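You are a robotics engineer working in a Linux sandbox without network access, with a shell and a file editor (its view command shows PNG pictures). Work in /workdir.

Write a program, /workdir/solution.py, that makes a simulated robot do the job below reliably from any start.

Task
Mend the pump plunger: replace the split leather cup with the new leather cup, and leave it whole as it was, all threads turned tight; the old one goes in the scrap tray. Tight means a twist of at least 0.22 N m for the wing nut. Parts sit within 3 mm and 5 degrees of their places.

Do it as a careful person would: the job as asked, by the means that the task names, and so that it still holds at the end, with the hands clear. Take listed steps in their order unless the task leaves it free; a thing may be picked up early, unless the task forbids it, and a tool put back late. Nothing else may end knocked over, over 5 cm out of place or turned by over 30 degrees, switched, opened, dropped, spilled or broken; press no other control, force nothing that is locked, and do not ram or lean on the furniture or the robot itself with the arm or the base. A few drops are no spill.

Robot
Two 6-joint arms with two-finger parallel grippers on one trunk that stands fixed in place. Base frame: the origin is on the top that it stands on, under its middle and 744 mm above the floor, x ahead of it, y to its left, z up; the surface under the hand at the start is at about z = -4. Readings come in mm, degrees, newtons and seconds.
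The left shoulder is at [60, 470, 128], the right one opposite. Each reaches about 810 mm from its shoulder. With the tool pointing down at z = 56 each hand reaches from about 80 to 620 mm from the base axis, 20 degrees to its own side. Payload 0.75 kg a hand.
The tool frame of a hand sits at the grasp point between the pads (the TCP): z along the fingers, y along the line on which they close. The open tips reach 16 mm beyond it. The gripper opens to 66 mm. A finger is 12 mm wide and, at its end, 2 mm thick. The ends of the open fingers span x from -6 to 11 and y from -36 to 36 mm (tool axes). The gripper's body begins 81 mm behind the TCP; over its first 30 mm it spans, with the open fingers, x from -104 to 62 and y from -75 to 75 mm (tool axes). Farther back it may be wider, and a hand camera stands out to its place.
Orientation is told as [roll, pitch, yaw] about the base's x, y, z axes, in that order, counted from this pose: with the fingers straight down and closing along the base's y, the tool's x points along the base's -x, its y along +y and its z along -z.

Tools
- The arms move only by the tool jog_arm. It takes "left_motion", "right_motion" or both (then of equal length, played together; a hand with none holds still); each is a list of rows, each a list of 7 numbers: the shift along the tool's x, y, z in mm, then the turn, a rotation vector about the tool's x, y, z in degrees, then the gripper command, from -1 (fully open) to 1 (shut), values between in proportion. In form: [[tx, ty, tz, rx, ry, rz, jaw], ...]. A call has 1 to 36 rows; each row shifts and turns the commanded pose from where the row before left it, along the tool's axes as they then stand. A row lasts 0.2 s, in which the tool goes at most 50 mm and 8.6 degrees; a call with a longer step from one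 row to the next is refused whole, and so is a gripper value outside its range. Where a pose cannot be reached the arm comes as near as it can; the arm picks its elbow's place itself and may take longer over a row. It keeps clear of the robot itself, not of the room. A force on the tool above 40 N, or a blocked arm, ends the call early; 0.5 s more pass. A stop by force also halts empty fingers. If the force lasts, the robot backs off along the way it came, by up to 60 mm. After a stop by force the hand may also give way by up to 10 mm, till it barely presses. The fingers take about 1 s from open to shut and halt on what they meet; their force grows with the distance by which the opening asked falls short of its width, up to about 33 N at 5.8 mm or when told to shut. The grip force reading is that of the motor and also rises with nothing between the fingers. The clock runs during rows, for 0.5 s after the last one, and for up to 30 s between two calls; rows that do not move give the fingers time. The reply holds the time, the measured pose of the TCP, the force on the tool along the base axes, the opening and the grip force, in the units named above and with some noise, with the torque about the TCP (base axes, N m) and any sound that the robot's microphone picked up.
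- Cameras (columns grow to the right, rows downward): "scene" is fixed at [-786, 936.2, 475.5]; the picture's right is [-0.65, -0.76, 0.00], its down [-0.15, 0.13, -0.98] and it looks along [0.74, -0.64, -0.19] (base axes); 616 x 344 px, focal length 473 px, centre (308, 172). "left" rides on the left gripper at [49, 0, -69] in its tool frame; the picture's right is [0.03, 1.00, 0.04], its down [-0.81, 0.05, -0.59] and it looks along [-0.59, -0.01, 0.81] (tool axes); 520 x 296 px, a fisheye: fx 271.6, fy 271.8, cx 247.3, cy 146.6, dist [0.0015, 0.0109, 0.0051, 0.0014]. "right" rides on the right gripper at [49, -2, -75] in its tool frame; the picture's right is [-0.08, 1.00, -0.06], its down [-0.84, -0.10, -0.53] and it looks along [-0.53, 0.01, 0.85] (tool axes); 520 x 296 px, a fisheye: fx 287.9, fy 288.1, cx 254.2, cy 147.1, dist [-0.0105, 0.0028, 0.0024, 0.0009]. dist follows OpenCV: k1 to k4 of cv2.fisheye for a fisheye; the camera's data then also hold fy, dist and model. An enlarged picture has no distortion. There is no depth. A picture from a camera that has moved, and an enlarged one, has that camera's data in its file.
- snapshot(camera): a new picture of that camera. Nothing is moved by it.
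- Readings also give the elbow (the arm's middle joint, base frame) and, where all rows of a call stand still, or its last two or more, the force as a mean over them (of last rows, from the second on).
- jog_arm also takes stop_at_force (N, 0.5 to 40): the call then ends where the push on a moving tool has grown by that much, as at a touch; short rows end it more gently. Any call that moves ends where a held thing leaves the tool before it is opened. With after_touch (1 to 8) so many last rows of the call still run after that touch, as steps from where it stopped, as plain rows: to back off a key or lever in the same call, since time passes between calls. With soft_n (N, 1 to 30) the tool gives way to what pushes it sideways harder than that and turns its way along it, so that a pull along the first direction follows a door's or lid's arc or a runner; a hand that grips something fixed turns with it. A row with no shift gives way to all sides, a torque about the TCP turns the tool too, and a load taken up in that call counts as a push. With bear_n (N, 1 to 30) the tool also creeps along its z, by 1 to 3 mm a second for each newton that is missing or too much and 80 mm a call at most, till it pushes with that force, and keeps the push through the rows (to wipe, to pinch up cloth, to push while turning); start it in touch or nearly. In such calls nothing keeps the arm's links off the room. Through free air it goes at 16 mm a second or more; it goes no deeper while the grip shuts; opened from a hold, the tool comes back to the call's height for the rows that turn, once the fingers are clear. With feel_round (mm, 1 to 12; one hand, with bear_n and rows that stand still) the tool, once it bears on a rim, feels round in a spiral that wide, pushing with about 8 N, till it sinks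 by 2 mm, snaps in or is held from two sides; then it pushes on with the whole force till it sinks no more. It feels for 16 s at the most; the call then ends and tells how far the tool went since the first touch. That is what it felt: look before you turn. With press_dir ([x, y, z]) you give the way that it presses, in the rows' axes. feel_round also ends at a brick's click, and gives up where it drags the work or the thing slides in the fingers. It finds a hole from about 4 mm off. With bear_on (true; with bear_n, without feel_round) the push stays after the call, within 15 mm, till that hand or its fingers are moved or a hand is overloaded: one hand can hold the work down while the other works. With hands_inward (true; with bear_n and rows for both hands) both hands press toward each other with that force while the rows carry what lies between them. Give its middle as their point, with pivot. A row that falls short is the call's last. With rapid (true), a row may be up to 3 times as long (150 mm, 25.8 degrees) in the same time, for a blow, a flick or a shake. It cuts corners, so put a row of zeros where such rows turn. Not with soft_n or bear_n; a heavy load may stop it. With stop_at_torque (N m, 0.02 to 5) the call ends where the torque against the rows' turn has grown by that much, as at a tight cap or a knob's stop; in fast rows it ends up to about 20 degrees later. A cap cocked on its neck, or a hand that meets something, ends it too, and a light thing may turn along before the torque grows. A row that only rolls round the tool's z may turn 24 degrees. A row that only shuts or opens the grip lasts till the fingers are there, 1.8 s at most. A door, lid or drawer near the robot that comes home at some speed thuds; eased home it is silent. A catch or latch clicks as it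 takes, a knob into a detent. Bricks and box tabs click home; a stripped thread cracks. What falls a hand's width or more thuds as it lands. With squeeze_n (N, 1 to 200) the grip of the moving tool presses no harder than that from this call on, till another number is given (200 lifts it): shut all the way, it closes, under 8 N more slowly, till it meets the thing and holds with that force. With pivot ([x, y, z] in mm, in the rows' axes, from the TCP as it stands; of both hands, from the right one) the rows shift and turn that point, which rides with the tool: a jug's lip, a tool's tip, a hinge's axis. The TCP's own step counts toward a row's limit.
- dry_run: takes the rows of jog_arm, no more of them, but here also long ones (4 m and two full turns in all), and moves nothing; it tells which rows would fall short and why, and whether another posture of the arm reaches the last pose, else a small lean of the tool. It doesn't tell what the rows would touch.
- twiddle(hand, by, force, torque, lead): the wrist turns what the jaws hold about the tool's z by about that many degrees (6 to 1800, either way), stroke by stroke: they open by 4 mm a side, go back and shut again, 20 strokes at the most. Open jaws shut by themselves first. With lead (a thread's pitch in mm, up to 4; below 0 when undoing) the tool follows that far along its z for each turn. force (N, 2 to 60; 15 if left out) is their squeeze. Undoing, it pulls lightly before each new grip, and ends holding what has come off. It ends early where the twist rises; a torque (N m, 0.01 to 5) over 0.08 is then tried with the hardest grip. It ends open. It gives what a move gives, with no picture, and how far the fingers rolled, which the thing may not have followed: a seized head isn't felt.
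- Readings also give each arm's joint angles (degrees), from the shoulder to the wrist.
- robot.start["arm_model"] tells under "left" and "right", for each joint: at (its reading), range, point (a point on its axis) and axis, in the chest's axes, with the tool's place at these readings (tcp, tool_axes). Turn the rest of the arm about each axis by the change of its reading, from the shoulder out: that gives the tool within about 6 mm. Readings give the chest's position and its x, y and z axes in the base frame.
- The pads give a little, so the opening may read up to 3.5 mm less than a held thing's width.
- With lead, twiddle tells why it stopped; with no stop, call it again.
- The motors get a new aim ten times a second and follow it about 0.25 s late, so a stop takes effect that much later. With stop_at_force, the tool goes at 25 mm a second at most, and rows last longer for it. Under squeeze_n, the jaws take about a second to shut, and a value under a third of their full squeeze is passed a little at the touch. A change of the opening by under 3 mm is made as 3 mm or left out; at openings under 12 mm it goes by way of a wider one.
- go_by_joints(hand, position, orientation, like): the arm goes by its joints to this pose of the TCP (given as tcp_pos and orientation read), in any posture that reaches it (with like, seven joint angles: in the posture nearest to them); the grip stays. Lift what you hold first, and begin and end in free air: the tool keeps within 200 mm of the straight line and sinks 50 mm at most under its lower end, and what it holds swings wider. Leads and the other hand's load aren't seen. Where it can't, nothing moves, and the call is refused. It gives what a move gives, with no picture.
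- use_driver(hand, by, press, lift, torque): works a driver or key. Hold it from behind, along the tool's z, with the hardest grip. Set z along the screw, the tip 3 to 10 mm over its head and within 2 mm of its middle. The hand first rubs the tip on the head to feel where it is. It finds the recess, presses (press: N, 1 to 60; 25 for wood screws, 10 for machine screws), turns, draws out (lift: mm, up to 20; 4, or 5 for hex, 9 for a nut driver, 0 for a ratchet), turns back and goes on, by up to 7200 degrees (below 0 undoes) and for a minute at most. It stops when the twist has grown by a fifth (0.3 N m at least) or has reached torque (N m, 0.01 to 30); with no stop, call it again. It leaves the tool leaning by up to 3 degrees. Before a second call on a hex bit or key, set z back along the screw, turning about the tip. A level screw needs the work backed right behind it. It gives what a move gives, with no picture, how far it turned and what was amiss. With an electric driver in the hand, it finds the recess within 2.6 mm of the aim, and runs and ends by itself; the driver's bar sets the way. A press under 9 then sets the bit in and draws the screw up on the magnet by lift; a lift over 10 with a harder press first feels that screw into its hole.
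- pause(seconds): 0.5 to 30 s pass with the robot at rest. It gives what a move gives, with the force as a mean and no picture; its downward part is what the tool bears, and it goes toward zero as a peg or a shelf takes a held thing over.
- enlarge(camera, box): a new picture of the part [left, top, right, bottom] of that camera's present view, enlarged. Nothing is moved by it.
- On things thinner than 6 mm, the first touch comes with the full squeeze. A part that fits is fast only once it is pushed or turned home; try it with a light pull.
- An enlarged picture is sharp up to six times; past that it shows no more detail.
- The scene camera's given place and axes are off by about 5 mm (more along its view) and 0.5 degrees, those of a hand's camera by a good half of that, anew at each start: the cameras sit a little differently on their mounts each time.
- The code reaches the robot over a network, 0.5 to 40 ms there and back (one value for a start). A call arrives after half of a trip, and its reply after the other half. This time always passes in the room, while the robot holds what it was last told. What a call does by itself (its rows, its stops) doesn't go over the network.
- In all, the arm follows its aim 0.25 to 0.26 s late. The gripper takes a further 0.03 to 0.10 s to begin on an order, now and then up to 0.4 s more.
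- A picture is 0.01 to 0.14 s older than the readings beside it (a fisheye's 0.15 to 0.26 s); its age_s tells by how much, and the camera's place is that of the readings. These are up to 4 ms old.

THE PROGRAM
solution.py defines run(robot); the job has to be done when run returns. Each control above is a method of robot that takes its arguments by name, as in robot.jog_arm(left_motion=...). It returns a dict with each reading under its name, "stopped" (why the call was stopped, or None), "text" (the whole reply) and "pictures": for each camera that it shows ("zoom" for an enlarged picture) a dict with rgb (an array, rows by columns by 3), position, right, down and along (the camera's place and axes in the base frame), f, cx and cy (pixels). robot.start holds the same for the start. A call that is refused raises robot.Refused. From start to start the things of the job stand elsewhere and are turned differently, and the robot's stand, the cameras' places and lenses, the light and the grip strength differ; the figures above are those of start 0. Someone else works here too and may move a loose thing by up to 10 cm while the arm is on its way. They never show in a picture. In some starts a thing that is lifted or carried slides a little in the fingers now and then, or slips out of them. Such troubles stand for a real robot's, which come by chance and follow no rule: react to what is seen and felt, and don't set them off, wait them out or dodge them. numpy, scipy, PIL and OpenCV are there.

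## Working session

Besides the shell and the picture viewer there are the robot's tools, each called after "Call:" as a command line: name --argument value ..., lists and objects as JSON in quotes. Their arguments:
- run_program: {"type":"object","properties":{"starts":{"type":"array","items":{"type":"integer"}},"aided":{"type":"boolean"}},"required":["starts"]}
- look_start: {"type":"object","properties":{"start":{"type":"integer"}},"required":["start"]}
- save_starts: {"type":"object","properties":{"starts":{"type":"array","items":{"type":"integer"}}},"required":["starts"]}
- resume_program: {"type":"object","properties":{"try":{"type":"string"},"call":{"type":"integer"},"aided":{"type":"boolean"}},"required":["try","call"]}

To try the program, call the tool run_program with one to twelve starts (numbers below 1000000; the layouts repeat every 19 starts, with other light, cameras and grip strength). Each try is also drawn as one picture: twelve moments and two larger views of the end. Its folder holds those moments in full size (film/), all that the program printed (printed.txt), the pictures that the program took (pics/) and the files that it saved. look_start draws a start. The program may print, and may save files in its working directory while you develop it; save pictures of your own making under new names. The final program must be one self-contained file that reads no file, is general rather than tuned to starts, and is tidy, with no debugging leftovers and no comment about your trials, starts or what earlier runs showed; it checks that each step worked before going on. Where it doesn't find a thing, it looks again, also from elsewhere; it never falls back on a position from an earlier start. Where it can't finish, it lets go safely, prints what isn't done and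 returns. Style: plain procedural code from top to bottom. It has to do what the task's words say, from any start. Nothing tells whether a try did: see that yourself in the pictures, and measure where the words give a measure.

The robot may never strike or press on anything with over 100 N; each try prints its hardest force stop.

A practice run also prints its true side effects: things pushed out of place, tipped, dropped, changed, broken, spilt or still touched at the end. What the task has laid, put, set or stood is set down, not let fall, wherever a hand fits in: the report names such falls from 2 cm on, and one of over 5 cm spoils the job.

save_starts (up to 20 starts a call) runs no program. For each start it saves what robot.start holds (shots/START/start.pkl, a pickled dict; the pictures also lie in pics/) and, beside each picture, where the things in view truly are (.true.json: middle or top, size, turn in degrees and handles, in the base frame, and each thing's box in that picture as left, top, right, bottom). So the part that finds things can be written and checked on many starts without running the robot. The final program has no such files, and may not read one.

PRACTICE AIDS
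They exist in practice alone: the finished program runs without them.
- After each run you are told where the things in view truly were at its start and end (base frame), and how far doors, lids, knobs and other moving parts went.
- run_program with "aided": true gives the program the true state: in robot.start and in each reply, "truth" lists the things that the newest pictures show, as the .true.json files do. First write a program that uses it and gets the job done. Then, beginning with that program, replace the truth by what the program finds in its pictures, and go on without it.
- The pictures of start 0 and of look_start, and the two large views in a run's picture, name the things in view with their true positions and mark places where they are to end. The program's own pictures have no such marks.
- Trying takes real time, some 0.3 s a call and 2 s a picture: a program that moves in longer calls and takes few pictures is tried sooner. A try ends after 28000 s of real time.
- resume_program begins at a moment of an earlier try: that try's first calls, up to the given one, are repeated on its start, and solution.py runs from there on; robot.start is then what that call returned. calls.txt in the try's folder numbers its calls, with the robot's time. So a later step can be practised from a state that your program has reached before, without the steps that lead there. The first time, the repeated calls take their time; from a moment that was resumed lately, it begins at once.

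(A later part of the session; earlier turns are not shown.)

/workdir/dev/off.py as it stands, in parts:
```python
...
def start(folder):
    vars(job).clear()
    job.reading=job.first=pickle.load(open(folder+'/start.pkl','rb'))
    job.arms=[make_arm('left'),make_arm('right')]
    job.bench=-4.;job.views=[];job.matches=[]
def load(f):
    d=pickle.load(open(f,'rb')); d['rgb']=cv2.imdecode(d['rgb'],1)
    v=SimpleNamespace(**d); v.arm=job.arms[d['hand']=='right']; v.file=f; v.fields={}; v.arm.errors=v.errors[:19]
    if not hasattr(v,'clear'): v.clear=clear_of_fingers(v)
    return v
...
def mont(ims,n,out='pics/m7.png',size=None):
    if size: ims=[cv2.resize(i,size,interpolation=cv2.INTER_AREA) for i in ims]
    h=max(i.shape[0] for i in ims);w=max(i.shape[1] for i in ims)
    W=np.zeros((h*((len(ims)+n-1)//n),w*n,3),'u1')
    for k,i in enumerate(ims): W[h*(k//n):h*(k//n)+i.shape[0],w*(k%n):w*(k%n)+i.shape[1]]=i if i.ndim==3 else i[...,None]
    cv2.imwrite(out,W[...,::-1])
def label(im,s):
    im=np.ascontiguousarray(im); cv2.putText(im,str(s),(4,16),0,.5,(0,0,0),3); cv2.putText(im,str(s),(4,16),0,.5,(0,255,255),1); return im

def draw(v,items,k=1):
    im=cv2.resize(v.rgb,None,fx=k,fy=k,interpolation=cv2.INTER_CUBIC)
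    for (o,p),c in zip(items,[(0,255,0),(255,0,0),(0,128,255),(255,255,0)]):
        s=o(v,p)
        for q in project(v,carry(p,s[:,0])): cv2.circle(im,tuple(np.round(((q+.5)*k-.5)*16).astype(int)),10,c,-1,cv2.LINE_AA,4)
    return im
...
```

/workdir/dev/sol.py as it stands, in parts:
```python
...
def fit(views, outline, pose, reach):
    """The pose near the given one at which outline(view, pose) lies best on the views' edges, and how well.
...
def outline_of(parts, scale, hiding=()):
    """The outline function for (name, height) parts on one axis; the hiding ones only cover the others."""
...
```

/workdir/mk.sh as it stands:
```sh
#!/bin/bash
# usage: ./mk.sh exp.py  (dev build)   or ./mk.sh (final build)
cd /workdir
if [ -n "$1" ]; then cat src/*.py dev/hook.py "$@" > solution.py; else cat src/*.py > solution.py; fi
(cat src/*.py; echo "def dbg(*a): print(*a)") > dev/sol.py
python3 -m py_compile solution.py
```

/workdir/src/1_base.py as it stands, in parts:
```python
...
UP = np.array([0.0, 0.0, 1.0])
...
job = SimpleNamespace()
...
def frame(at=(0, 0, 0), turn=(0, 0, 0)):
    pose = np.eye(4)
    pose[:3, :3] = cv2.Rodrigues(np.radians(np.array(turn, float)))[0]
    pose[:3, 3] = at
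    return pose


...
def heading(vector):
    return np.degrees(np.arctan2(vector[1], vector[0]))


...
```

```bash
cd /workdir && cat src/7_hands.py src/8_nut.py src/9_run.py
```

```text
# ---------------------------------------------------------------- moving about

CARRY_HEIGHT = 232.0  # of the TCP above the bench


def raised(pose, by):
    return frame(by * UP) @ pose


def aloft(arm, pose):
    """The pose at carrying height above this one, leaning outward as far as the arm's reach calls for."""
    pose = raised(pose, job.bench + CARRY_HEIGHT - pose[2, 3])
    outward = frame(turn=carry(frame(turn=facing(arm, pose[:3, 3]) * UP), (0, -2, 0)))[:3, :3]
    for _ in range(30):
        if length(carry(pose, -WRIST * UP) - arm.points[1]) > REACH + 5:
            pose[:3, :3] = outward @ pose[:3, :3]
    return pose


def travel(arm, goal, within=3.0):
    """Go to a pose by way of the carrying height."""
    now = true_pose(arm)
    miss = difference(goal, now)
    if length(miss[:2]) > 15 or length(miss[3:]) > 20:
        if now[2, 3] < job.bench + CARRY_HEIGHT - 15:
            move(arm, raised(now, np.clip(job.bench + 70 - now[2, 3], 0, 50)), 12)
            move(arm, aloft(arm, now), 12)
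        if goal[2, 3] < job.bench + CARRY_HEIGHT - 5:
            move(arm, aloft(arm, goal), 8)
    if true_pose(arm)[2, 3] > goal[2, 3] + 40:
        move(arm, raised(goal, 12), 12, 25)
    if not move(arm, goal, within, 20):
        raise Stuck(f"the {arm.name} hand does not get to where it has to")


def park(arm):
    travel(arm, pointing_down((260, 330 * arm.side, 320), -40 * arm.side), 12)


def creep(arm, goal, step, push=5.0, play=0.0):
    """Go straight up or down to goal in small steps, holding its line to within play; tells how far short it was held up."""
    way, behind = np.sign(goal[2, 3] - true_pose(arm)[2, 3]), 0.0
    miss = difference(goal, true_pose(arm))
    for _ in range(60):
        if way * miss[2] < 0.5 or behind > push:
            break
        ahead = min(step, 0.7 * way * miss[2] + 0.3 + behind / 2)
        aside = 0.7 * miss[:2] * max(0, 1 - play / (length(miss[:2]) + 1e-6))
        shift(arm, np.r_[aside, way * ahead, 0.3 * miss[3:]])
        left, miss = miss[2], difference(goal, true_pose(arm))
        went = way * (left - miss[2])
        behind = behind + ahead if went < 0.25 * ahead else 0.0
        dbg("   creep", miss, round(went, 1), round(behind, 1))
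    if behind > push:
        jog(arm, [np.r_[-way * behind * UP @ read_pose(arm)[:3, :3], 0, 0, 0]])
    return way * miss[2]


def set_jaw(arm, opening):
    arm.jaw = max(-1.0, 1 - 2 * opening / OPENING)
    jog(arm, [np.zeros(6)] * 2)


def width(part):
    return GRIP_WIDTH[part.shape] * job.scale


# ---------------------------------------------------------------- handling the parts

def see(arm, part, pose, reach):
    """Look at a part that should be near this pose; its pose and how well it fits."""
    view = look(arm, carry(pose, 8 * UP), 1.25 * max(width(part) / 2, SECTIONS[part.shape][0][0]) + reach[0])
    return (*fit([view], outline_of([(part.shape, 0)], job.scale), pose, reach), view)


def check_hold(arm):
    """Measure where the held part sits in the fingers."""
    part, tool = arm.held, true_pose(arm)
    pose, score, view = see(arm, part, tool @ arm.hold, [7, 2, 7])
    tilted, better = fit([view], outline_of([(part.shape, 0)], job.scale), pose, [3, 1, 4, 4, 8])
    dbg("hold", part.name, carry(np.linalg.inv(tool), pose[:3, 3]), round(score, 2), "was", arm.hold[:3, 3], "tilt", difference(np.linalg.inv(pose) @ tilted, np.eye(4)), round(better, 2), "gap", gap(arm), round(width(part), 1))
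    if score < 0.25 or abs(gap(arm) - width(part)) > 4:
        raise Stuck("lost " + part.name)
    arm.hold = np.linalg.inv(tool) @ pose


def close_on(arm, part):
    set_jaw(arm, 0)
    tool = true_pose(arm)
    arm.held, part.place = part, "hand"
    arm.hold = np.linalg.inv(tool) @ frame(part.pose[:3, 3], (heading(tool[:3, 1]) - 90) * UP)
    arm.hold[1, 3] = 0
    check_hold(arm)


def let_go(arm, place):
    part = arm.held
    part.pose, part.place, arm.held = true_pose(arm) @ arm.hold, place, None
    part.pose = frame(part.pose[:3, 3], (heading(part.pose[:3, 1]) - 90) * UP)
    set_jaw(arm, width(part) + 12)


def holding_at(arm, at, yaw):
    """The tool's pose that stands the held part upright at a place."""
    return frame(at, yaw * UP) @ np.linalg.inv(arm.hold)


def pick_up(arm, part, lean=0):
    room, (yaw,) = approaches(arm, part, part.pose[:3, 3], lean)
    dbg("pick_up", part.name, arm.name, part.pose[:3, 3], room, yaw, lean)
    if part.shape == "nut":
        yaw = heading(part.pose[:3, 0])
    arm.jaw = max(-1.0, 1 - 2 * (width(part) + 16) / OPENING)
    travel(arm, raised(grasp(part.shape, part.pose[:3, 3], yaw, lean), 28), 4)
    part.pose, score, _ = see(arm, part, part.pose, [12, 12, 4, 0, 0, 10 * (part.shape == "nut")])
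    dbg("seen", part.pose[:3, 3], round(score, 2))
    if score < 0.25:
        raise Stuck("moved " + part.name)
    creep(arm, grasp(part.shape, part.pose[:3, 3], yaw, lean), 4)
    close_on(arm, part)
    move(arm, raised(true_pose(arm), 25), 8, 8)
    check_hold(arm)


def set_down(arm, at, yaw, place):
    part = arm.held
    dbg("set_down", part.name, arm.name, at, yaw)
    travel(arm, holding_at(arm, at + (35 if place == "tray" else 20) * UP, yaw), 4)
    check_hold(arm)
    short = creep(arm, holding_at(arm, at - 3 * UP, yaw), 3, play=1.5)
    let_go(arm, place)
    creep(arm, raised(true_pose(arm), 20), 7, 15)
    pose, score, _ = see(arm, part, part.pose, [8, 8, 4, 0, 0, 10 * (part.shape == "nut")])
    dbg("laid", round(short - 3, 1), pose[:3, 3], pose[:3, 3] - part.pose[:3, 3], round(score, 2))
    part.pose = pose


def lay_aside(arm, lean=0, then=()):
    at, room = free_place(arm.held, [(arm, lean), *then])
    dbg("free", at, room)
    set_down(arm, at, approaches(arm, arm.held, at, lean)[1][0], "bench")


def on_rod(height):
    return job.foot + height * job.scale * UP


def take_off(arm, part):
    yaw = facing(arm, job.foot)
    arm.jaw = max(-1.0, 1 - 2 * (width(part) + 12) / OPENING)
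    travel(arm, pointing_down(on_rod(STUD_TOP) + (TIP + 14) * UP, yaw))
    creep(arm, raised(grasp(part.shape, on_rod(part.seat), yaw, 0), 18), 7, 10)
    part.pose, score, _ = see(arm, part, frame(on_rod(part.seat)), [4, 4, 4])
    dbg("take_off", part.name, part.pose[:3, 3] - on_rod(part.seat), round(score, 2))
    creep(arm, grasp(part.shape, part.pose[:3, 3], yaw, 0), 3)
    close_on(arm, part)
    watch(arm)
    creep(arm, holding_at(arm, np.r_[part.pose[:2, 3], on_rod(STUD_TOP)[2] + 12], yaw), 5, 12, play=0.4)
    check_hold(arm)
    watch(arm)


def put_on(arm, seat):
    part, yaw = arm.held, facing(arm, job.foot)
    travel(arm, holding_at(arm, on_rod(STUD_TOP) + 16 * UP, yaw), 2)
    check_hold(arm)
    short = creep(arm, holding_at(arm, on_rod(seat) - 3 * UP, yaw), 2, 7)
    dbg("put_on", part.name, round(short - 3, 1))
    watch(arm)
    check_hold(arm)
    if part.shape == "nut":
        return
    if short > 5.5:
        raise Stuck("jam " + part.name)
    let_go(arm, "rod")
    creep(arm, pointing_down(on_rod(STUD_TOP) + (TIP + 10) * UP, yaw), 7, 15)
    pose, score, _ = see(arm, part, part.pose, [4, 4, 8])
    dbg("seated", pose[:3, 3] - on_rod(seat), round(score, 2))


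# ---------------------------------------------------------------- the plunger and its wing nut

def lowered(parts, by):
    return [(name, height - by) for name, height in parts]


def measure_plunger(arm):
    """Look at the plunger from all round, for its axis, its size and the way that its nut stands."""
    top, views = on_rod(NUT_SEAT), []
    for yaw, lean in ((-115, 0), (115, 0), (0, 25), (0, 0)):
        travel(arm, leaning(top + 68 * UP, facing(arm, top) + yaw, lean), 6)
        views.append(look(arm, top - 20 * UP, 52))
    pose, reach = frame(top), 10
    for step in (0.012, 0.003):
        fits = [(*fit(views, outline_of(lowered(STACK[:5], NUT_SEAT), scale), pose, [reach] * 3), scale)
                for scale in job.scale + step * np.arange(-3, 4)]
        (pose, score, job.scale), reach = best(fits), 2
    if score < 0.25:
        raise Stuck("the plunger could not be measured")
    job.foot = pose[:3, 3] - NUT_SEAT * job.scale * UP
    outline = outline_of([("nut", 0)], job.scale)
    nut = best(fit(views, outline, pose @ frame(1.5 * UP, yaw * UP), [0, 0, 4, 0, 0, 9]) for yaw in range(0, 180, 10))[0]
    sides = np.radians(facing(arm, top) + np.arange(140, 221, 4))
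    wall = 28.9 * job.scale * np.stack([np.cos(sides), np.sin(sides), 0 * sides], -1)
    shades = [np.median(sample(views[2].rgb, project(views[2], on_rod(seat + 5) + wall[None]))[..., 0]) for seat in (88, 110)]
    dbg("measured", round(score, 2), job.scale, job.foot, job.bench, nut[2, 3] - pose[2, 3], shades)
    return nut, 2 * int(np.argmin(shades))


def see_nut(arm, nut):
    """Measure the nut on its stud anew."""
    view = look(arm, nut.pose[:3, 3], 40)
    below = outline_of(lowered(STACK[2:5], NUT_SEAT), job.scale, [("nut", nut.rise)])
    seat, seat_score = fit([view], below, raised(nut.pose, -nut.rise), [4, 4, 4])
    nut.pose, score = fit([view], outline_of([("nut", 0)], job.scale), raised(seat, nut.rise), [1.5, 1.5, 6, 0, 0, 15])
    nut.rise = nut.pose[2, 3] - seat[2, 3]
    dbg("nut", seat[:3, 3] - on_rod(NUT_SEAT), round(seat_score, 2), nut.pose[:3, 3] - seat[:3, 3], round(heading(nut.pose[:3, 0]), 1), round(score, 2), "in tool", carry(np.linalg.inv(true_pose(arm)), nut.pose[:3, 3]))


def wing_grasp(arm, nut, roll):
    """The tool's pose across the nut's wing tips, with the wrist's last joint within 90 degrees of roll."""
    yaw = facing(arm, job.foot) - roll
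    return grasp("nut", nut.pose[:3, 3], yaw + wrap(heading(nut.pose[:3, 0]) - yaw, 180), 0)


def take_wings(arm, nut):
    for _ in range(4):
        see_nut(arm, nut)
        goal = wing_grasp(arm, nut, wrist_roll(arm))
        miss = difference(goal, true_pose(arm))
        move(arm, goal, 1.8, tries=3)
        if length(miss[:3]) < 7:
            break
    set_jaw(arm, 0)


def roll(arm, angle, step=20, **options):
    before, count = wrist_roll(arm), int(np.ceil(abs(angle) / step))
    stopped = jog(arm, [np.r_[0, 0, 0, 0, 0, angle / count]] * count, **options)
    return wrist_roll(arm) - before, stopped


def turn_nut(arm, nut, angle, **options):
    went, stopped = roll(arm, angle, **options)
    nut.pose, nut.rise = nut.pose @ frame(-PITCH * went / 360 * UP, -went * UP), nut.rise - PITCH * went / 360
    dbg("turned", round(went, 1), stopped, gap(arm), job.reading[arm.name + "_torque"])
    return stopped


def unscrew(arm, nut):
    nut.rise = nut.pose[2, 3] - on_rod(NUT_SEAT)[2]
    travel(arm, raised(wing_grasp(arm, nut, 72), 30))
    for _ in range(26):
        take_wings(arm, nut)
        turn_nut(arm, nut, -min(180, wrist_roll(arm) + 168))
        if nut.rise > 7.8 * job.scale:
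            before, z = nut.rise, true_pose(arm)[2, 3]
            creep(arm, raised(true_pose(arm), 3), 2, 3)
            see_nut(arm, nut)
            dbg("pull", true_pose(arm)[2, 3] - z, nut.rise - before)
            if nut.rise > before + 1.5:
                close_on(arm, nut)
                creep(arm, raised(true_pose(arm), 15), 5)
                return check_hold(arm)
        set_jaw(arm, OPENING)
        if wrist_roll(arm) < -15:
            roll(arm, 180)
    raise Stuck("the wing nut does not come off")


def screw_on(arm, nut):
    put_on(arm, NUT_SEAT + 8)
    nut.pose = true_pose(arm) @ arm.hold
    nut.rise = nut.pose[2, 3] - on_rod(NUT_SEAT)[2]
    see_nut(arm, nut)
    for _ in range(26):
        if turn_nut(arm, nut, min(180, 168 - wrist_roll(arm)), step=20 if nut.rise > 2 else 8, stop_at_torque=0.35):
            break
        watch(arm)
        set_jaw(arm, OPENING)
        if wrist_roll(arm) > 15:
            roll(arm, -180)
        take_wings(arm, nut)
    see_nut(arm, nut)
    set_jaw(arm, OPENING)
    see_nut(arm, nut)


# ---------------------------------------------------------------- the job

def sweep(arm, stations):
    for x, y, z, yaw, lean in stations:
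        move(arm, leaning((x, y * arm.side, z), yaw * arm.side, lean), 10, 45)
        add_view(look(arm, carry(true_pose(arm), (-50, 0, 300)), 250))


def survey():
    job.bench, job.views, job.matches, job.parts = -4.0, [], [], []
    for arm in job.arms:
        arm.jaw = -0.4
        park(arm)
    for arm in job.arms:
        arm.tips = find_fingertips(arm)
        arm.jaw = -1
        sweep(arm, [(260, 330, 320, -40, 0), (330, 220, 310, -130, 0), (230, 110, 305, -160, -8), (130, 230, 305, -175, -8),
                    (150, 130, 310, -70, 15), (220, 120, 305, -10, 0), (100, 220, 310, 70, 10)])
        park(arm)
    calibrate()
    job.foot, job.scale = find_plunger(job.views)
    job.stack_top = 185
    job.tray = find_tray(job.views)
    new = SimpleNamespace(name="new cup", shape="cup", place="bench")
    new.pose = search(new, job.views, AREA)
    job.parts.append(new)
    bare, cells = bare_bench(job.views), plane(*AREA, CELL, job.bench)
    for at, radius in ((job.foot, 125), (job.tray.at, 115), (new.pose[:3, 3], 55)):
        bare |= length(cells - at) < radius
    bare = ndimage.binary_closing(bare, iterations=8)
    job.bare = CELL * (ndimage.distance_transform_edt(bare) - ndimage.distance_transform_edt(~bare))
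    for arm in job.arms:
        places = plane((120, 150), (330, 340), 10, job.bench + 110).reshape(-1, 3)
        x, y, z = places[clearance(places * [1, arm.side, 1], None).argmax()]
        dbg("low", x, y, clearance(places * [1, arm.side, 1], None).max())
        travel(arm, pointing_down((x, y * arm.side, z + 40), 50 * arm.side), 10)
        sweep(arm, [(x, y, z + 40, 50, 0), (x, y, z, -40, 12), (x, y, z - 25, -110, 0), (x, y, z - 5, -170, 0), (x, y, z - 30, -60, -10)])
        park(arm)
    calibrate()
    job.foot[2] = job.tray.at[2] = new.pose[2, 3] = job.bench
    return new


def use(arm):
    """Make way for an arm."""
    for other in job.arms:
        if other is not arm:
            park(other)
    return arm


def scrap(arm, old):
    floor = job.tray.at + 4 * UP
    ways = [(other, lean, yaw) for other in job.arms for lean in LEANS for room, (yaw,) in [approaches(other, old, floor + 30 * UP, lean)] if room > 0]
    dbg("scrap ways", [(w[0].name, w[1], w[2]) for w in ways])
    for other, lean, yaw in ways:
        if other is arm and lean == 0:
            return set_down(arm, floor, yaw, "tray")
    other, lean, yaw = max(ways, key=lambda way: min(free_place(old, [(arm, 0), way[:2]])[1], 20) - way[1] / 5)
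    lay_aside(arm, 0, [(other, lean)])
    pick_up(use(other), old, lean)
    set_down(other, floor, yaw, "tray")


def fetch(arm, part):
    if approaches(arm, part, part.pose[:3, 3], 0)[0] < 10:
        ways = [(other, lean, room) for other in job.arms for lean in LEANS for room in approaches(other, part, part.pose[:3, 3], lean)[0] if room > -100]
        other, lean, _ = max(ways, key=lambda way: min(way[2], free_place(part, [way[:2], (arm, 0)])[1], 20) - way[1] / 5)
        if other is not arm or lean:
            pick_up(use(other), part, lean)
            lay_aside(other, lean, [(arm, 0)])
    pick_up(use(arm), part)


def mend():
    new = survey()
    stage("survey")
    arm = min(job.arms, key=lambda arm: length(job.foot - arm.points[0]))
    nut_pose, level = measure_plunger(arm)
    names = ["lower cup", "spacer", "upper cup", "follower", "collar", "wing nut"]
    stack = [SimpleNamespace(name=name, shape=shape, seat=seat, place="rod", pose=frame(on_rod(seat))) for name, (shape, seat) in zip(names, STACK)]
    job.parts += stack
    old, nut = stack[level], stack[-1]
    nut.pose, new.seat = nut_pose, old.seat
    unscrew(arm, nut)
    stage("off")
    lay_aside(arm)
    for part in stack[-2:level:-1]:
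        take_off(arm, part)
        job.stack_top = part.seat * job.scale + 12
        lay_aside(arm)
    take_off(arm, old)
    job.stack_top = old.seat * job.scale + 12
    scrap(arm, old)
    stage("scrapped")
    for part in [new, *stack[level + 1:-1]]:
        fetch(arm, part)
        put_on(arm, part.seat)
        job.stack_top = part.seat * job.scale + 18
    fetch(arm, nut)
    stage("nut")
    screw_on(arm, nut)
    park(arm)
```

```bash
cd /workdir && cat dev/hook.py dev/e4.py dev/off.py dev/show.py
```

```text
# ======== dev hooks
import pickle, time, traceback, copy
np.set_printoptions(precision=2, suppress=True, linewidth=220)
def dbg(*a):
    with open("dbg.txt", "a") as f: print("[%d %.0f]" % (Spy.n, job.reading.get("time", 0) if hasattr(job,"reading") else 0), *a, file=f)
class Spy:
    n = 0; truth = None; nview = 0
    def __init__(s, robot):
        s.r = robot; s.start = robot.start; s.Refused = robot.Refused; Spy.truth = robot.start.get("truth")
    def __getattr__(s, name):
        def f(**kw):
            r = getattr(s.r, name)(**kw); Spy.n += 1
            if r.get("truth"): Spy.truth = r["truth"]
            if name not in ("enlarge", "snapshot", "dry_run"):
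                h = "left" if "left_motion" in kw or kw.get("hand") == "left" else "right"
                odd = [l for l in r["text"].split("\n") if not l.startswith(("left_", "right_", "chest", "time", "left joints allow", "right joints allow", "stops so far"))]
                with open("moves.txt", "a") as o:
                    m = np.array(kw.get(h + "_motion", np.zeros((1, 7))))
                    print(Spy.n, r["time"], h[0], len(m), m.sum(0)[:6].round(1), round(m[-1, 6],2), "->", r[h + "_tcp_pos"], r[h + "_orientation"], "F", r[h + "_wrist_force"], "Tz", r[h + "_torque"][2], "gap", r[h + "_finger_gap"], r[h + "_grip_force"], *odd, file=o)
                if odd: dbg("ODD", odd)
            return r
        return f
_look = look
def look(arm, at, radius):
    v = _look(arm, at, radius)
    v.n = Spy.n
    d = {k: x for k, x in vars(v).items() if k not in ("arm", "clear")}
    d.update(hand=arm.name, errors=arm.errors.copy(), truth=Spy.truth, tool=true_pose(arm), at=np.array(at), bench=getattr(job,"bench",None), scale=getattr(job,"scale",None))
    d["rgb"] = cv2.imencode(".png", v.rgb)[1]
    pickle.dump(d, open("v%04d.pkl" % Spy.n, "wb"))
    return v
def truth(name):
    return [t for t in Spy.truth or [] if t["name"] == name]
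def szoom(p, w=40):
    sc = job.first["pictures"]["scene"]
    d = np.array(p) - sc["position"]; z = d @ sc["along"]
    u, v = sc["cx"] + sc["f"] * (d @ sc["right"]) / z, sc["cy"] + sc["f"] * (d @ sc["down"]) / z
    return job.robot.enlarge(camera="scene", box=[u - w, v - w * .55, u + w, v + w * .55])
def begin(robot):
    job.robot = Spy(robot); job.reading = job.first = robot.start
    pickle.dump(dict(robot.start), open("start.pkl", "wb"))
    job.arms = [make_arm("left"), make_arm("right")]
def save_state(name):
    d = {k: v for k, v in vars(job).items() if k not in ("robot",)}
    for v in job.views: v.fields = {}
    pickle.dump((d, Spy.n, Spy.truth), open("state_%s.pkl" % name, "wb")); dbg("STATE", name, Spy.n)
def load_state(robot, f):
    d, n, t = pickle.load(open(f, "rb")); vars(job).update(d); job.robot = Spy(robot); Spy.n = n; Spy.truth = t
    pickle.dump(dict(job.first), open("start.pkl", "wb"))
SEEN = {}
def all_truth():
    import glob
    T = {}
    for f in sorted(glob.glob("v*.pkl")):
        for t in pickle.load(open(f, "rb"))["truth"] or []:
            n = t["name"]
            if n == "leather cup" and t["centre"][2] < 30: n = "new"
            T.setdefault(n, t)
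    return T
def observer(other, nut):
    h = heading(nut - other.points[0]); d = np.array([np.cos(np.radians(h)), np.sin(np.radians(h)), 0])
    move(other, leaning(nut - 250 * d + 0 * UP, h, 30), 5)
def stage(name): save_state(name)
def watch(arm): szoom(on_rod(135), 30)
def run(robot):
    begin(robot)
    try: mend()
    except Stuck as e: print("STUCK", e); dbg("STUCK", e)
    except Exception: print(traceback.format_exc()[-500:])
# offline helpers: load saved views
import pickle,glob,sys,os,time
import numpy as np, cv2
from types import SimpleNamespace
np.set_printoptions(precision=2,suppress=True,linewidth=220)
import sol
from sol import *
def start(folder):
    vars(job).clear()
    job.reading=job.first=pickle.load(open(folder+'/start.pkl','rb'))
    job.arms=[make_arm('left'),make_arm('right')]
    job.bench=-4.;job.views=[];job.matches=[]
def load(f):
    d=pickle.load(open(f,'rb')); d['rgb']=cv2.imdecode(d['rgb'],1)
    v=SimpleNamespace(**d); v.arm=job.arms[d['hand']=='right']; v.file=f; v.fields={}; v.arm.errors=v.errors[:19]
    if not hasattr(v,'clear'): v.clear=clear_of_fingers(v)
    return v
def views(folder): return [load(f) for f in sorted(glob.glob(folder+'/v*.pkl'))]
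def things(V):
    T={}
    for v in V:
        for t in v.truth or []:
            n=t['name']
            if n=='leather cup' and t['centre'][2]<30: n='new'
            T.setdefault(n,t)
    return T
def mont(ims,n,out='pics/m7.png',size=None):
    if size: ims=[cv2.resize(i,size,interpolation=cv2.INTER_AREA) for i in ims]
    h=max(i.shape[0] for i in ims);w=max(i.shape[1] for i in ims)
    W=np.zeros((h*((len(ims)+n-1)//n),w*n,3),'u1')
    for k,i in enumerate(ims): W[h*(k//n):h*(k//n)+i.shape[0],w*(k%n):w*(k%n)+i.shape[1]]=i if i.ndim==3 else i[...,None]
    cv2.imwrite(out,W[...,::-1])
def label(im,s):
    im=np.ascontiguousarray(im); cv2.putText(im,str(s),(4,16),0,.5,(0,0,0),3); cv2.putText(im,str(s),(4,16),0,.5,(0,255,255),1); return im

def draw(v,items,k=1):
    im=cv2.resize(v.rgb,None,fx=k,fy=k,interpolation=cv2.INTER_CUBIC)
    for (o,p),c in zip(items,[(0,255,0),(255,0,0),(0,128,255),(255,255,0)]):
        s=o(v,p)
        for q in project(v,carry(p,s[:,0])): cv2.circle(im,tuple(np.round(((q+.5)*k-.5)*16).astype(int)),10,c,-1,cv2.LINE_AA,4)
    return im
def hi(f):
    start(f); E,job.bench,fs,T=pickle.load(open(f+'/calhi.pkl','rb')); job.views=[load(x) for x in fs]
    for a,e in zip(job.arms,E): a.errors=e
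    for v in job.views: v.pose=place_view(v,v.arm.errors)
    return T
# show.py folder ncols size hand|all [from to [step]]
from off import *
f=sys.argv[1]; start(f); a=[int(x) for x in sys.argv[5:]]+[0,9999,1][len(sys.argv)-5:]
V=[load(x) for x in sorted(glob.glob(f+'/v*.pkl')) if a[0]<=int(x[-8:-4])<=a[1]]
V=[v for v in V if sys.argv[4] in('all',v.hand)][::a[2]]
n=int(sys.argv[3]); mont([label(cv2.resize(v.rgb,(n,n),interpolation=cv2.INTER_AREA),v.n) for v in V],int(sys.argv[2]))
```

```bash
cd /workdir && ls runs | tail -30 && ls runs/014_start38 | head -5 && grep -v "creep" runs/014_start38/dbg.txt | cut -c1-220 | tail -90
```

```text
009_start0
009_start11
009_start2
009_start3
009_start5
009_start6
010_start23
010_start26
010_start27
010_start31
010_start32
010_start33
010_start34
010_start35
010_start36
010_start37
011_start20
011_start21
011_start25
011_start29
011_start34
012_start20
013_start38
013_start39
013_start40
013_start50
014_start38
014_start39
014_start40
014_start50
calls.txt
dbg.txt
film
film.png
moves.txt
[459 512] ODD ['stops so far: 1, the hardest at 42 N']
[460 513] ODD ['stops so far: 1, the hardest at 42 N']
[461 513] ODD ['stops so far: 1, the hardest at 42 N']
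[462 514] ODD ['stops so far: 1, the hardest at 42 N']
[463 515] ODD ['stops so far: 1, the hardest at 42 N']
[464 516] ODD ['stops so far: 1, the hardest at 42 N']
[465 516] ODD ['stops so far: 1, the hardest at 42 N']
[466 517] ODD ['stops so far: 1, the hardest at 42 N']
[467 518] ODD ['stops so far: 1, the hardest at 42 N']
[468 518] take_off lower cup [0.79 0.56 0.39] 0.32
[469 518] ODD ['stops so far: 1, the hardest at 42 N']
[470 519] ODD ['stops so far: 1, the hardest at 42 N']
[471 520] ODD ['stops so far: 1, the hardest at 42 N']
[472 521] ODD ['stops so far: 1, the hardest at 42 N']
[473 521] ODD ['stops so far: 1, the hardest at 42 N']
[474 522] ODD ['stops so far: 1, the hardest at 42 N']
[475 523] ODD ['stops so far: 1, the hardest at 42 N']
[476 524] ODD ['stops so far: 1, the hardest at 42 N']
[477 525] hold lower cup [ 1.74  0.24 17.77] 0.27 was [ 1.37  0.   17.6 ] tilt [-0.27 -0.09  0.29 -0.11  0.99 -0.  ] 0.28 gap 54.8 56.6
[479 525] ODD ['stops so far: 1, the hardest at 42 N']
[480 526] ODD ['stops so far: 1, the hardest at 42 N']
[481 527] ODD ['stops so far: 1, the hardest at 42 N']
[482 528] ODD ['stops so far: 1, the hardest at 42 N']
[483 528] ODD ['stops so far: 1, the hardest at 42 N']
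[484 529] ODD ['stops so far: 1, the hardest at 42 N']
[485 530] ODD ['stops so far: 1, the hardest at 42 N']
[486 531] ODD ['stops so far: 1, the hardest at 42 N']
[487 531] ODD ['stops so far: 1, the hardest at 42 N']
[488 532] ODD ['stops so far: 1, the hardest at 42 N']
[489 533] ODD ['stops so far: 1, the hardest at 42 N']
[490 534] ODD ['stops so far: 1, the hardest at 42 N']
[491 534] ODD ['stops so far: 1, the hardest at 42 N']
[492 535] ODD ['stops so far: 1, the hardest at 42 N']
[493 536] ODD ['stops so far: 1, the hardest at 42 N']
[494 536] ODD ['stops so far: 1, the hardest at 42 N']
[495 537] ODD ['stops so far: 1, the hardest at 42 N']
[496 538] ODD ['stops so far: 1, the hardest at 42 N']
[497 539] ODD ['stops so far: 1, the hardest at 42 N']
[498 539] hold lower cup [ 1.84  0.27 18.13] 0.44 was [ 1.74  0.24 17.77] tilt [-0.06  0.04  0.01  0.31  0.43  0.  ] 0.44 gap 54.8 56.6
[499 539] scrap ways [('left', 30, np.int64(270)), ('right', 0, np.int64(75)), ('right', 15, np.int64(75)), ('right', 30, np.int64(75)), ('right', 40, np.int64(75))]
[499 539] set_down lower cup right [ 169.25 -157.57    0.24] 75
[500 539] ODD ['stops so far: 1, the hardest at 42 N']
[501 541] ODD ['stops so far: 1, the hardest at 42 N']
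[502 543] ODD ['stops so far: 1, the hardest at 42 N']
[503 545] ODD ['stops so far: 1, the hardest at 42 N']
[504 546] ODD ['stops so far: 1, the hardest at 42 N']
[505 548] hold lower cup [ 1.84  0.04 18.25] 0.41 was [ 1.84  0.27 18.13] tilt [ 0.01  0.22 -0.1   0.99  0.21  0.  ] 0.41 gap 54.8 56.6
[506 548] ODD ['stops so far: 1, the hardest at 42 N']
[507 548] ODD ['stops so far: 1, the hardest at 42 N']
[508 549] ODD ['stops so far: 1, the hardest at 42 N']
[509 550] ODD ['stops so far: 1, the hardest at 42 N']
[510 551] ODD ['stops so far: 1, the hardest at 42 N']
[511 551] ODD ['stops so far: 1, the hardest at 42 N']
[512 552] ODD ['stops so far: 1, the hardest at 42 N']
[513 553] ODD ['stops so far: 1, the hardest at 42 N']
[514 553] ODD ['stops so far: 1, the hardest at 42 N']
[515 554] ODD ['stops so far: 1, the hardest at 42 N']
[516 555] ODD ['stops so far: 1, the hardest at 42 N']
[517 556] ODD ['stops so far: 1, the hardest at 42 N']
[518 556] ODD ['stops so far: 1, the hardest at 42 N']
[519 557] ODD ['stops so far: 1, the hardest at 42 N']
[520 558] ODD ['stops so far: 1, the hardest at 42 N']
[521 558] ODD ['stops so far: 1, the hardest at 42 N']
[522 560] ODD ['stops so far: 1, the hardest at 42 N']
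[523 560] ODD ['stops so far: 1, the hardest at 42 N']
[524 561] ODD ['stops so far: 1, the hardest at 42 N']
[525 562] ODD ['stops so far: 1, the hardest at 42 N']
[526 563] laid -1.8 [ 170.55 -155.33    0.08] [1.07 1.73 2.26] 0.34
[526 563] STATE scrapped 526
[527 563] ODD ['stops so far: 1, the hardest at 42 N']
[528 566] ODD ['stops so far: 1, the hardest at 42 N']
[529 568] ODD ['stops so far: 1, the hardest at 42 N']
[530 572] ODD ['stops so far: 1, the hardest at 42 N']
[530 573] pick_up new cup left [119.51 130.14  -3.76] [45.13] 285 0
[531 573] ODD ['stops so far: 1, the hardest at 42 N']
[532 576] ODD ['stops so far: 1, the hardest at 42 N']
[533 577] ODD ['stops so far: 1, the hardest at 42 N']
[534 580] ODD ['stops so far: 1, the hardest at 42 N']
[535 581] seen [119.7  129.69  -3.88] 0.41
[536 581] ODD ['stops so far: 1, the hardest at 42 N']
[537 582] ODD ['stops so far: 1, the hardest at 42 N']
[538 582] ODD ['stops so far: 1, the hardest at 42 N']
[539 583] ODD ['stops so far: 1, the hardest at 42 N']
[540 584] ODD ['stops so far: 1, the hardest at 42 N']
[541 584] ODD ['stops so far: 1, the hardest at 42 N']
[542 585] ODD ['stops so far: 1, the hardest at 42 N']
[543 586] ODD ['stops so far: 1, the hardest at 42 N']
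[544 587] ODD ['stops so far: 1, the hardest at 42 N']
[545 588] hold new cup [ 0.42  0.53 21.82] 0.28 was [ 1.43  0.   19.43] tilt [ 1.03 -0.57 -1.12 -1.71 -2.41  0.  ] 0.3 gap 49.0 56.6
[545 588] STUCK lost new cup
```

```bash
cd /workdir && python3 dev/show.py runs/014_start38 8 190 all 170 600 1 && ls runs/014_start38/*.png runs/014_start38/film | head
```

```text
runs/014_start38/film.png

runs/014_start38/film:
00_0s.png
01_24s.png
02_58s.png
03_90s.png
04_118s.png
05_147s.png
06_198s.png
```

View /workdir/pics/m7.png

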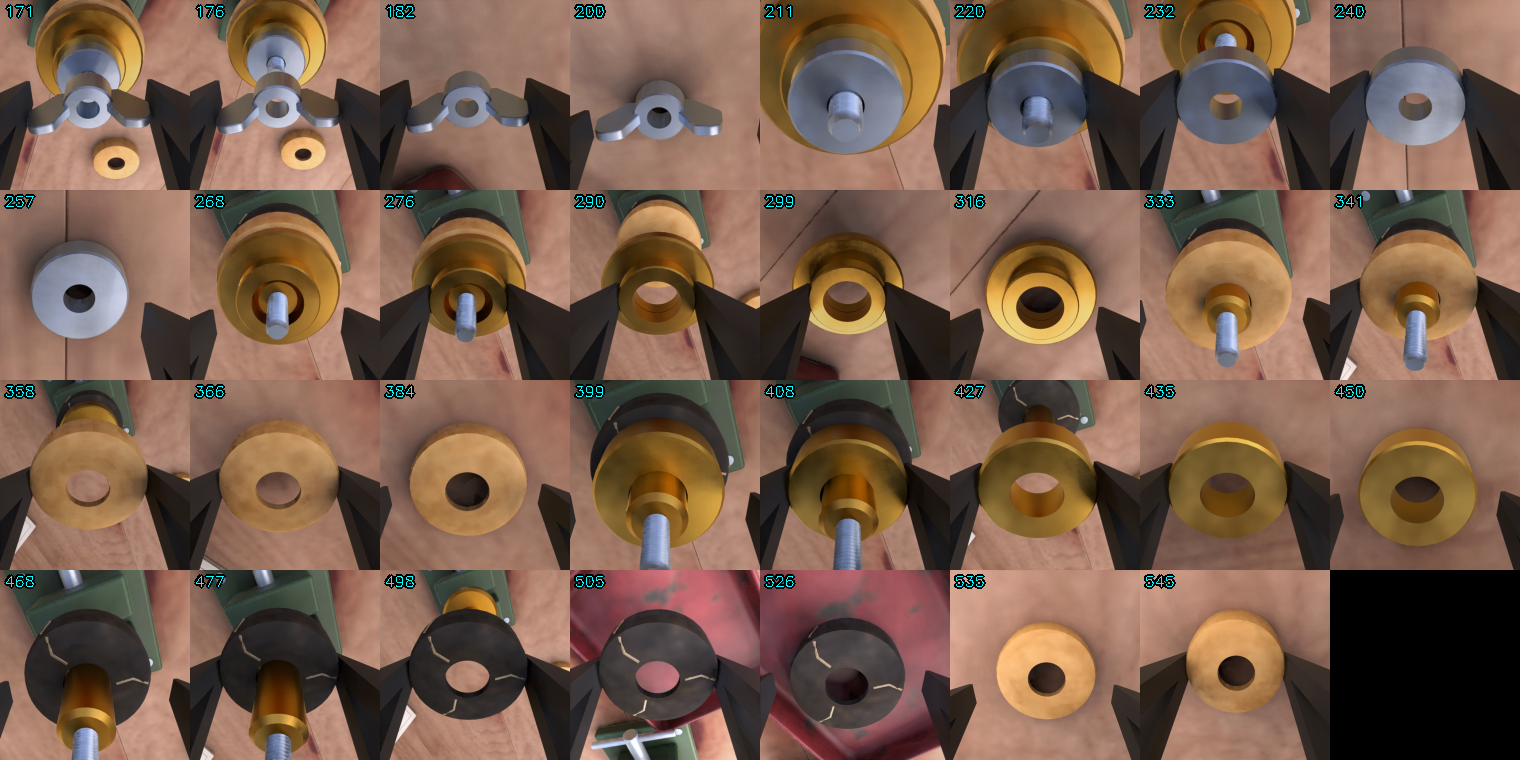

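```bash
cd /workdir && grep -v "creep\|stops so far" runs/014_start38/dbg.txt | cut -c1-200 | sed -n '4,200p' | grep -v "turned\|^\[[0-9 ]*\] nut" | head -50
```

```text
[42 58] low 290.0 280.0 190.95535711415215
[60 95] low 320.0 280.0 108.97252186908108
[78 121] STATE survey 78
[96 148] measured 0.29 0.9846510923080517 [207.68 -32.11  -3.98] -3.759680450310384 0.32017294916335004 [np.float64(35.0), np.float64(146.0)]
[169 254] pull 2.9122335001463853 2.116542781657996
[171 255] hold wing nut [-0.59  0.17 22.51] 0.34 was [-0.56  0.   22.5 ] tilt [-0.83 -0.46  1.16 -3.15  0.68 -0.  ] 0.39 gap 42.0 41.8
[176 258] hold wing nut [-0.74  0.28 22.18] 0.36 was [-0.59  0.17 22.51] tilt [ 0.15 -0.53 -0.05 -3.33 -0.63  0.  ] 0.39 gap 42.0 41.8
[176 258] STATE off 176
[176 258] free [ 102.   -284.     -3.76] 30.794891010932957
[176 258] set_down wing nut right [ 102.   -284.     -3.76] 75
[182 267] hold wing nut [-0.62 -0.03 22.48] 0.32 was [-0.74  0.28 22.18] tilt [ 0.49 -0.54 -0.46 -3.23 -1.05  0.  ] 0.35 gap 42.0 41.8
[200 281] laid -6.6 [ 102.29 -281.79   -6.7 ] [0.23 1.5  3.69] 0.31
[211 295] take_off collar [-0.34 -0.02 -0.64] 0.51
[220 301] hold collar [ 1.76  0.12 16.42] 0.52 was [ 2.07  0.   17.09] tilt [-0.  0.  0.  0. -0. -0.] 0.52 gap 26.5 27.6
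[232 308] hold collar [ 1.76  0.26 16.67] 0.53 was [ 1.76  0.12 16.42] tilt [ 0.09 -0.02 -0.14 -0.28 -0.21  0.  ] 0.53 gap 26.5 27.6
[233 308] free [  32.   -214.     -3.76] 27.613203685150253
[233 308] set_down collar right [  32.   -214.     -3.76] 90
[240 320] hold collar [ 1.55  0.18 16.38] 0.51 was [ 1.76  0.26 16.67] tilt [-0.01 -0.    0.04  0.   -0.11 -0.  ] 0.51 gap 26.0 27.6
[257 332] laid -0.5 [  33.54 -214.     -3.45] [ 1.29 -0.83  0.85] 0.59
[268 345] take_off follower [-0.4  -0.04 -0.56] 0.49
[276 351] hold follower [ 1.91  0.58 24.66] 0.45 was [ 2.17  0.   25.78] tilt [ 0.    0.1   0.05  0.51 -0.12  0.  ] 0.46 gap 32.8 33.0
[290 360] hold follower [ 2.05  0.3  24.77] 0.5 was [ 1.91  0.58 24.66] tilt [ 0.08  0.05 -0.05  0.26 -0.27 -0.  ] 0.5 gap 32.8 33.0
[291 360] free [ 186.   -298.     -3.76] 26.26510059073125
[291 360] set_down follower right [ 186.   -298.     -3.76] 135
[299 372] hold follower [ 2.32  0.17 25.3 ] 0.53 was [ 2.05  0.3  24.77] tilt [ 0.06 -0.   -0.07  0.01 -0.29  0.  ] 0.53 gap 32.2 33.0
[316 384] laid -1.6 [ 185.44 -299.12   -2.62] [-1.06 -0.53  2.47] 0.61
[333 403] take_off upper cup [-0.23  0.72  0.01] 0.29
[341 409] hold upper cup [ 1.52  0.13 19.1 ] 0.27 was [ 1.76  0.   19.45] tilt [-0.26 -0.05 -0.   -0.25  1.02 -0.  ] 0.28 gap 55.0 56.6
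[358 420] hold upper cup [ 1.13 -0.04 20.81] 0.3 was [ 1.52  0.13 19.1 ] tilt [-0.36  0.01 -0.12 -0.02  1.65 -0.  ] 0.32 gap 55.0 56.6
[359 420] free [ 298.   -158.     -3.76] 26.00135520136135
[359 420] set_down upper cup right [ 298.   -158.     -3.76] 60
[366 430] hold upper cup [ 1.01  0.19 20.94] 0.32 was [ 1.13 -0.04 20.81] tilt [-0.58  0.17  0.38  0.7   1.63  0.  ] 0.35 gap 55.0 56.6
[384 443] laid -2.0 [ 297.9  -156.83   -3.29] [-0.36 -0.89  2.57] 0.35
[399 458] take_off spacer [-0.6  -0.43  0.31] 0.39
[408 464] hold spacer [ 2.    0.28 18.54] 0.39 was [ 1.98  0.   19.32] tilt [ 0.34 -0.07 -0.26 -0.48 -0.66 -0.  ] 0.41 gap 45.8 45.3
[427 477] hold spacer [ 1.68  0.1  18.67] 0.49 was [ 2.    0.28 18.54] tilt [ 0.33  0.03 -0.27  0.25 -0.7  -0.  ] 0.5 gap 45.8 45.3
[428 477] free [ 270.   -256.     -3.76] 27.689805120745646
[428 477] set_down spacer right [ 270.   -256.     -3.76] 345
[435 488] hold spacer [ 1.86  0.25 18.77] 0.41 was [ 1.68  0.1  18.67] tilt [ 0.49 -0.   -0.43  0.   -0.94 -0.  ] 0.43 gap 45.8 45.3
[450 499] laid -0.3 [ 269.11 -256.5    -2.17] [-0.13 -0.08  2.07] 0.45
[468 518] take_off lower cup [0.79 0.56 0.39] 0.32
[477 525] hold lower cup [ 1.74  0.24 17.77] 0.27 was [ 1.37  0.   17.6 ] tilt [-0.27 -0.09  0.29 -0.11  0.99 -0.  ] 0.28 gap 54.8 56.6
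[498 539] hold lower cup [ 1.84  0.27 18.13] 0.44 was [ 1.74  0.24 17.77] tilt [-0.06  0.04  0.01  0.31  0.43  0.  ] 0.44 gap 54.8 56.6
[499 539] scrap ways [('left', 30, np.int64(270)), ('right', 0, np.int64(75)), ('right', 15, np.int64(75)), ('right', 30, np.int64(75)), ('right', 40, np.int64(75))]
[499 539] set_down lower cup right [ 169.25 -157.57    0.24] 75
[505 548] hold lower cup [ 1.84  0.04 18.25] 0.41 was [ 1.84  0.27 18.13] tilt [ 0.01  0.22 -0.1   0.99  0.21  0.  ] 0.41 gap 54.8 56.6
[526 563] laid -1.8 [ 170.55 -155.33    0.08] [1.07 1.73 2.26] 0.34
[526 563] STATE scrapped 526
[530 573] pick_up new cup left [119.51 130.14  -3.76] [45.13] 285 0
[535 581] seen [119.7  129.69  -3.88] 0.41
```

```bash
cd /workdir && for s in 39 40 50; do echo == $s; grep -v "creep\|stops so far" runs/014_start$s/dbg.txt | cut -c1-200 | grep "cup\|STUCK" ; done; grep -n "^54[0-5] \|^34[01] \|^339 " runs/014_start38/moves.txt | cut -c1-220
```

```text
== 39
[41 57] search new cup [(array([230., 145.,  -0.]), np.float64(0.68)), (array([ 433., -136.,    3.]), np.float64(0.19)), (array([206., -43.,   2.]), np.float64(0.16))]
[211 301] STUCK lost wing nut
== 40
[40 56] search new cup [(array([245., 162.,  -7.]), np.float64(0.64)), (array([518.,  21.,  -8.]), np.float64(0.18)), (array([254.,  29., -11.]), np.float64(0.17))]
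[351 424] take_off upper cup [ 0.6  -0.59 -0.86] 0.33
[359 430] hold upper cup [ 2.37  0.28 19.65] 0.3 was [ 2.43  0.   19.62] tilt [-0.08  0.02  0.09 -0.08  0.15  0.  ] 0.3 gap 56.3 58.3
[376 441] hold upper cup [ 2.31  0.09 19.97] 0.42 was [ 2.37  0.28 19.65] tilt [ 0.06  0.07 -0.09  0.19 -0.2   0.  ] 0.42 gap 56.3 58.3
[377 441] set_down upper cup left [144.   -18.    -8.78] 330
[383 452] hold upper cup [ 2.24  0.32 20.41] 0.37 was [ 2.31  0.09 19.97] tilt [ 0.05 -0.02 -0.05  0.08 -0.31  0.  ] 0.37 gap 56.3 58.3
[407 477] pick_up upper cup right [142.61 -18.82  -8.91] [28.02] 0 0
[424 495] hold upper cup [ 1.6  -1.62 20.69] 0.25 was [ 2.44  0.   19.4 ] tilt [ 1.56  0.49 -2.03  1.21 -2.85  0.  ] 0.27 gap 51.0 58.3
[424 495] STUCK lost upper cup
== 50
[40 55] search new cup [(array([311., 106.,  -2.]), np.float64(0.63)), (array([288., -29.,  -4.]), np.float64(0.17)), (array([244., -35.,  -4.]), np.float64(0.16))]
[227 303] STUCK lost collar
277:339 407.3 r 1 [-0.2 -0.7  1.9 -0.   0.1 -0.1] -1.0 -> [213.7, -37.2, 124.0] [-3.4, 2.3, 75.0] F [-1.4, -5.5, 0.3] Tz -0.01 gap 66.0 0.0 stops so far: 1, the hardest at 42 N
278:340 408.9 r 2 [0. 0. 0. 0. 0. 0.] 1.0 -> [215.1, -37.5, 123.3] [-3.5, 2.3, 75.0] F [3.2, 9.6, 12.2] Tz -0.02 gap 55.0 32.7 stops so far: 1, the hardest at 42 N
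457:540 584.5 l 1 [ 0.1 -0.3  4.1 -0.   0.   0. ] -1.0 -> [115.7, 119.3, 24.5] [-0.4, -1.5, -77.2] F [1.3, -1.8, 4.9] Tz -0.01 gap 66.0 0.0 stops so far: 1, the hardest at 42 N
458:541 585.2 l 1 [ 0.1  0.5  4.1 -0.  -0.   0. ] -1.0 -> [115.6, 119.5, 20.7] [-0.4, -1.5, -77.2] F [0.1, -1.2, 5.4] Tz 0.02 gap 66.0 0.1 stops so far: 1, the hardest at 42 N
459:542 585.9 l 1 [-0.2  0.6  3.2 -0.  -0.   0. ] -1.0 -> [116.1, 119.3, 18.1] [-0.4, -1.6, -77.1] F [-0.9, -0.5, 4.3] Tz 0.03 gap 66.0 0.0 stops so far: 1, the hardest at 42 N
460:543 586.6 l 1 [-0.   0.3  1.4 -0.   0.   0. ] -1.0 -> [117.5, 120.0, 16.0] [0.2, -1.6, -77.1] F [0.8, -0.8, 4.6] Tz -0.03 gap 66.0 0.0 stops so far: 1, the hardest at 42 N
461:544 588.3 l 2 [0. 0. 0. 0. 0. 0.] 1.0 -> [117.3, 120.1, 15.6] [0.1, -1.5, -77.0] F [-0.1, 0.5, 5.7] Tz -0.01 gap 49.0 32.1 stops so far: 1, the hardest at 42 N
```

```bash
cd /workdir && ./mk.sh dev/e4.py && cat > dev/t11.py <<'E'
from off import *
f='runs/014_start38'; start(f)
ims=[]
for n,sh in ((182,'nut'),(366,'cup'),(535,'cup'),(468,'cup'),(316,'follower'),(450,'spacer')):
    v=load(f+'/v%04d.pkl'%n); job.scale=v.scale
    o=outline_of([(sh,0)],v.scale)
    p=frame(v.at-8*UP,(heading(v.tool[:3,1])-90)*UP)
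    p,s=fit([v],o,p,[8,8,6]); p,s=fit([v],o,p,[2,2,3,4,4,6*(sh=='nut')])
    im=draw(v,[(o,p)]); 
    ims.append(label(im,'%d %.2f'%(n,s)))
mont(ims,3)
E
cd dev && cd .. && python3 dev/t11.py
```

```text
(no output)
```

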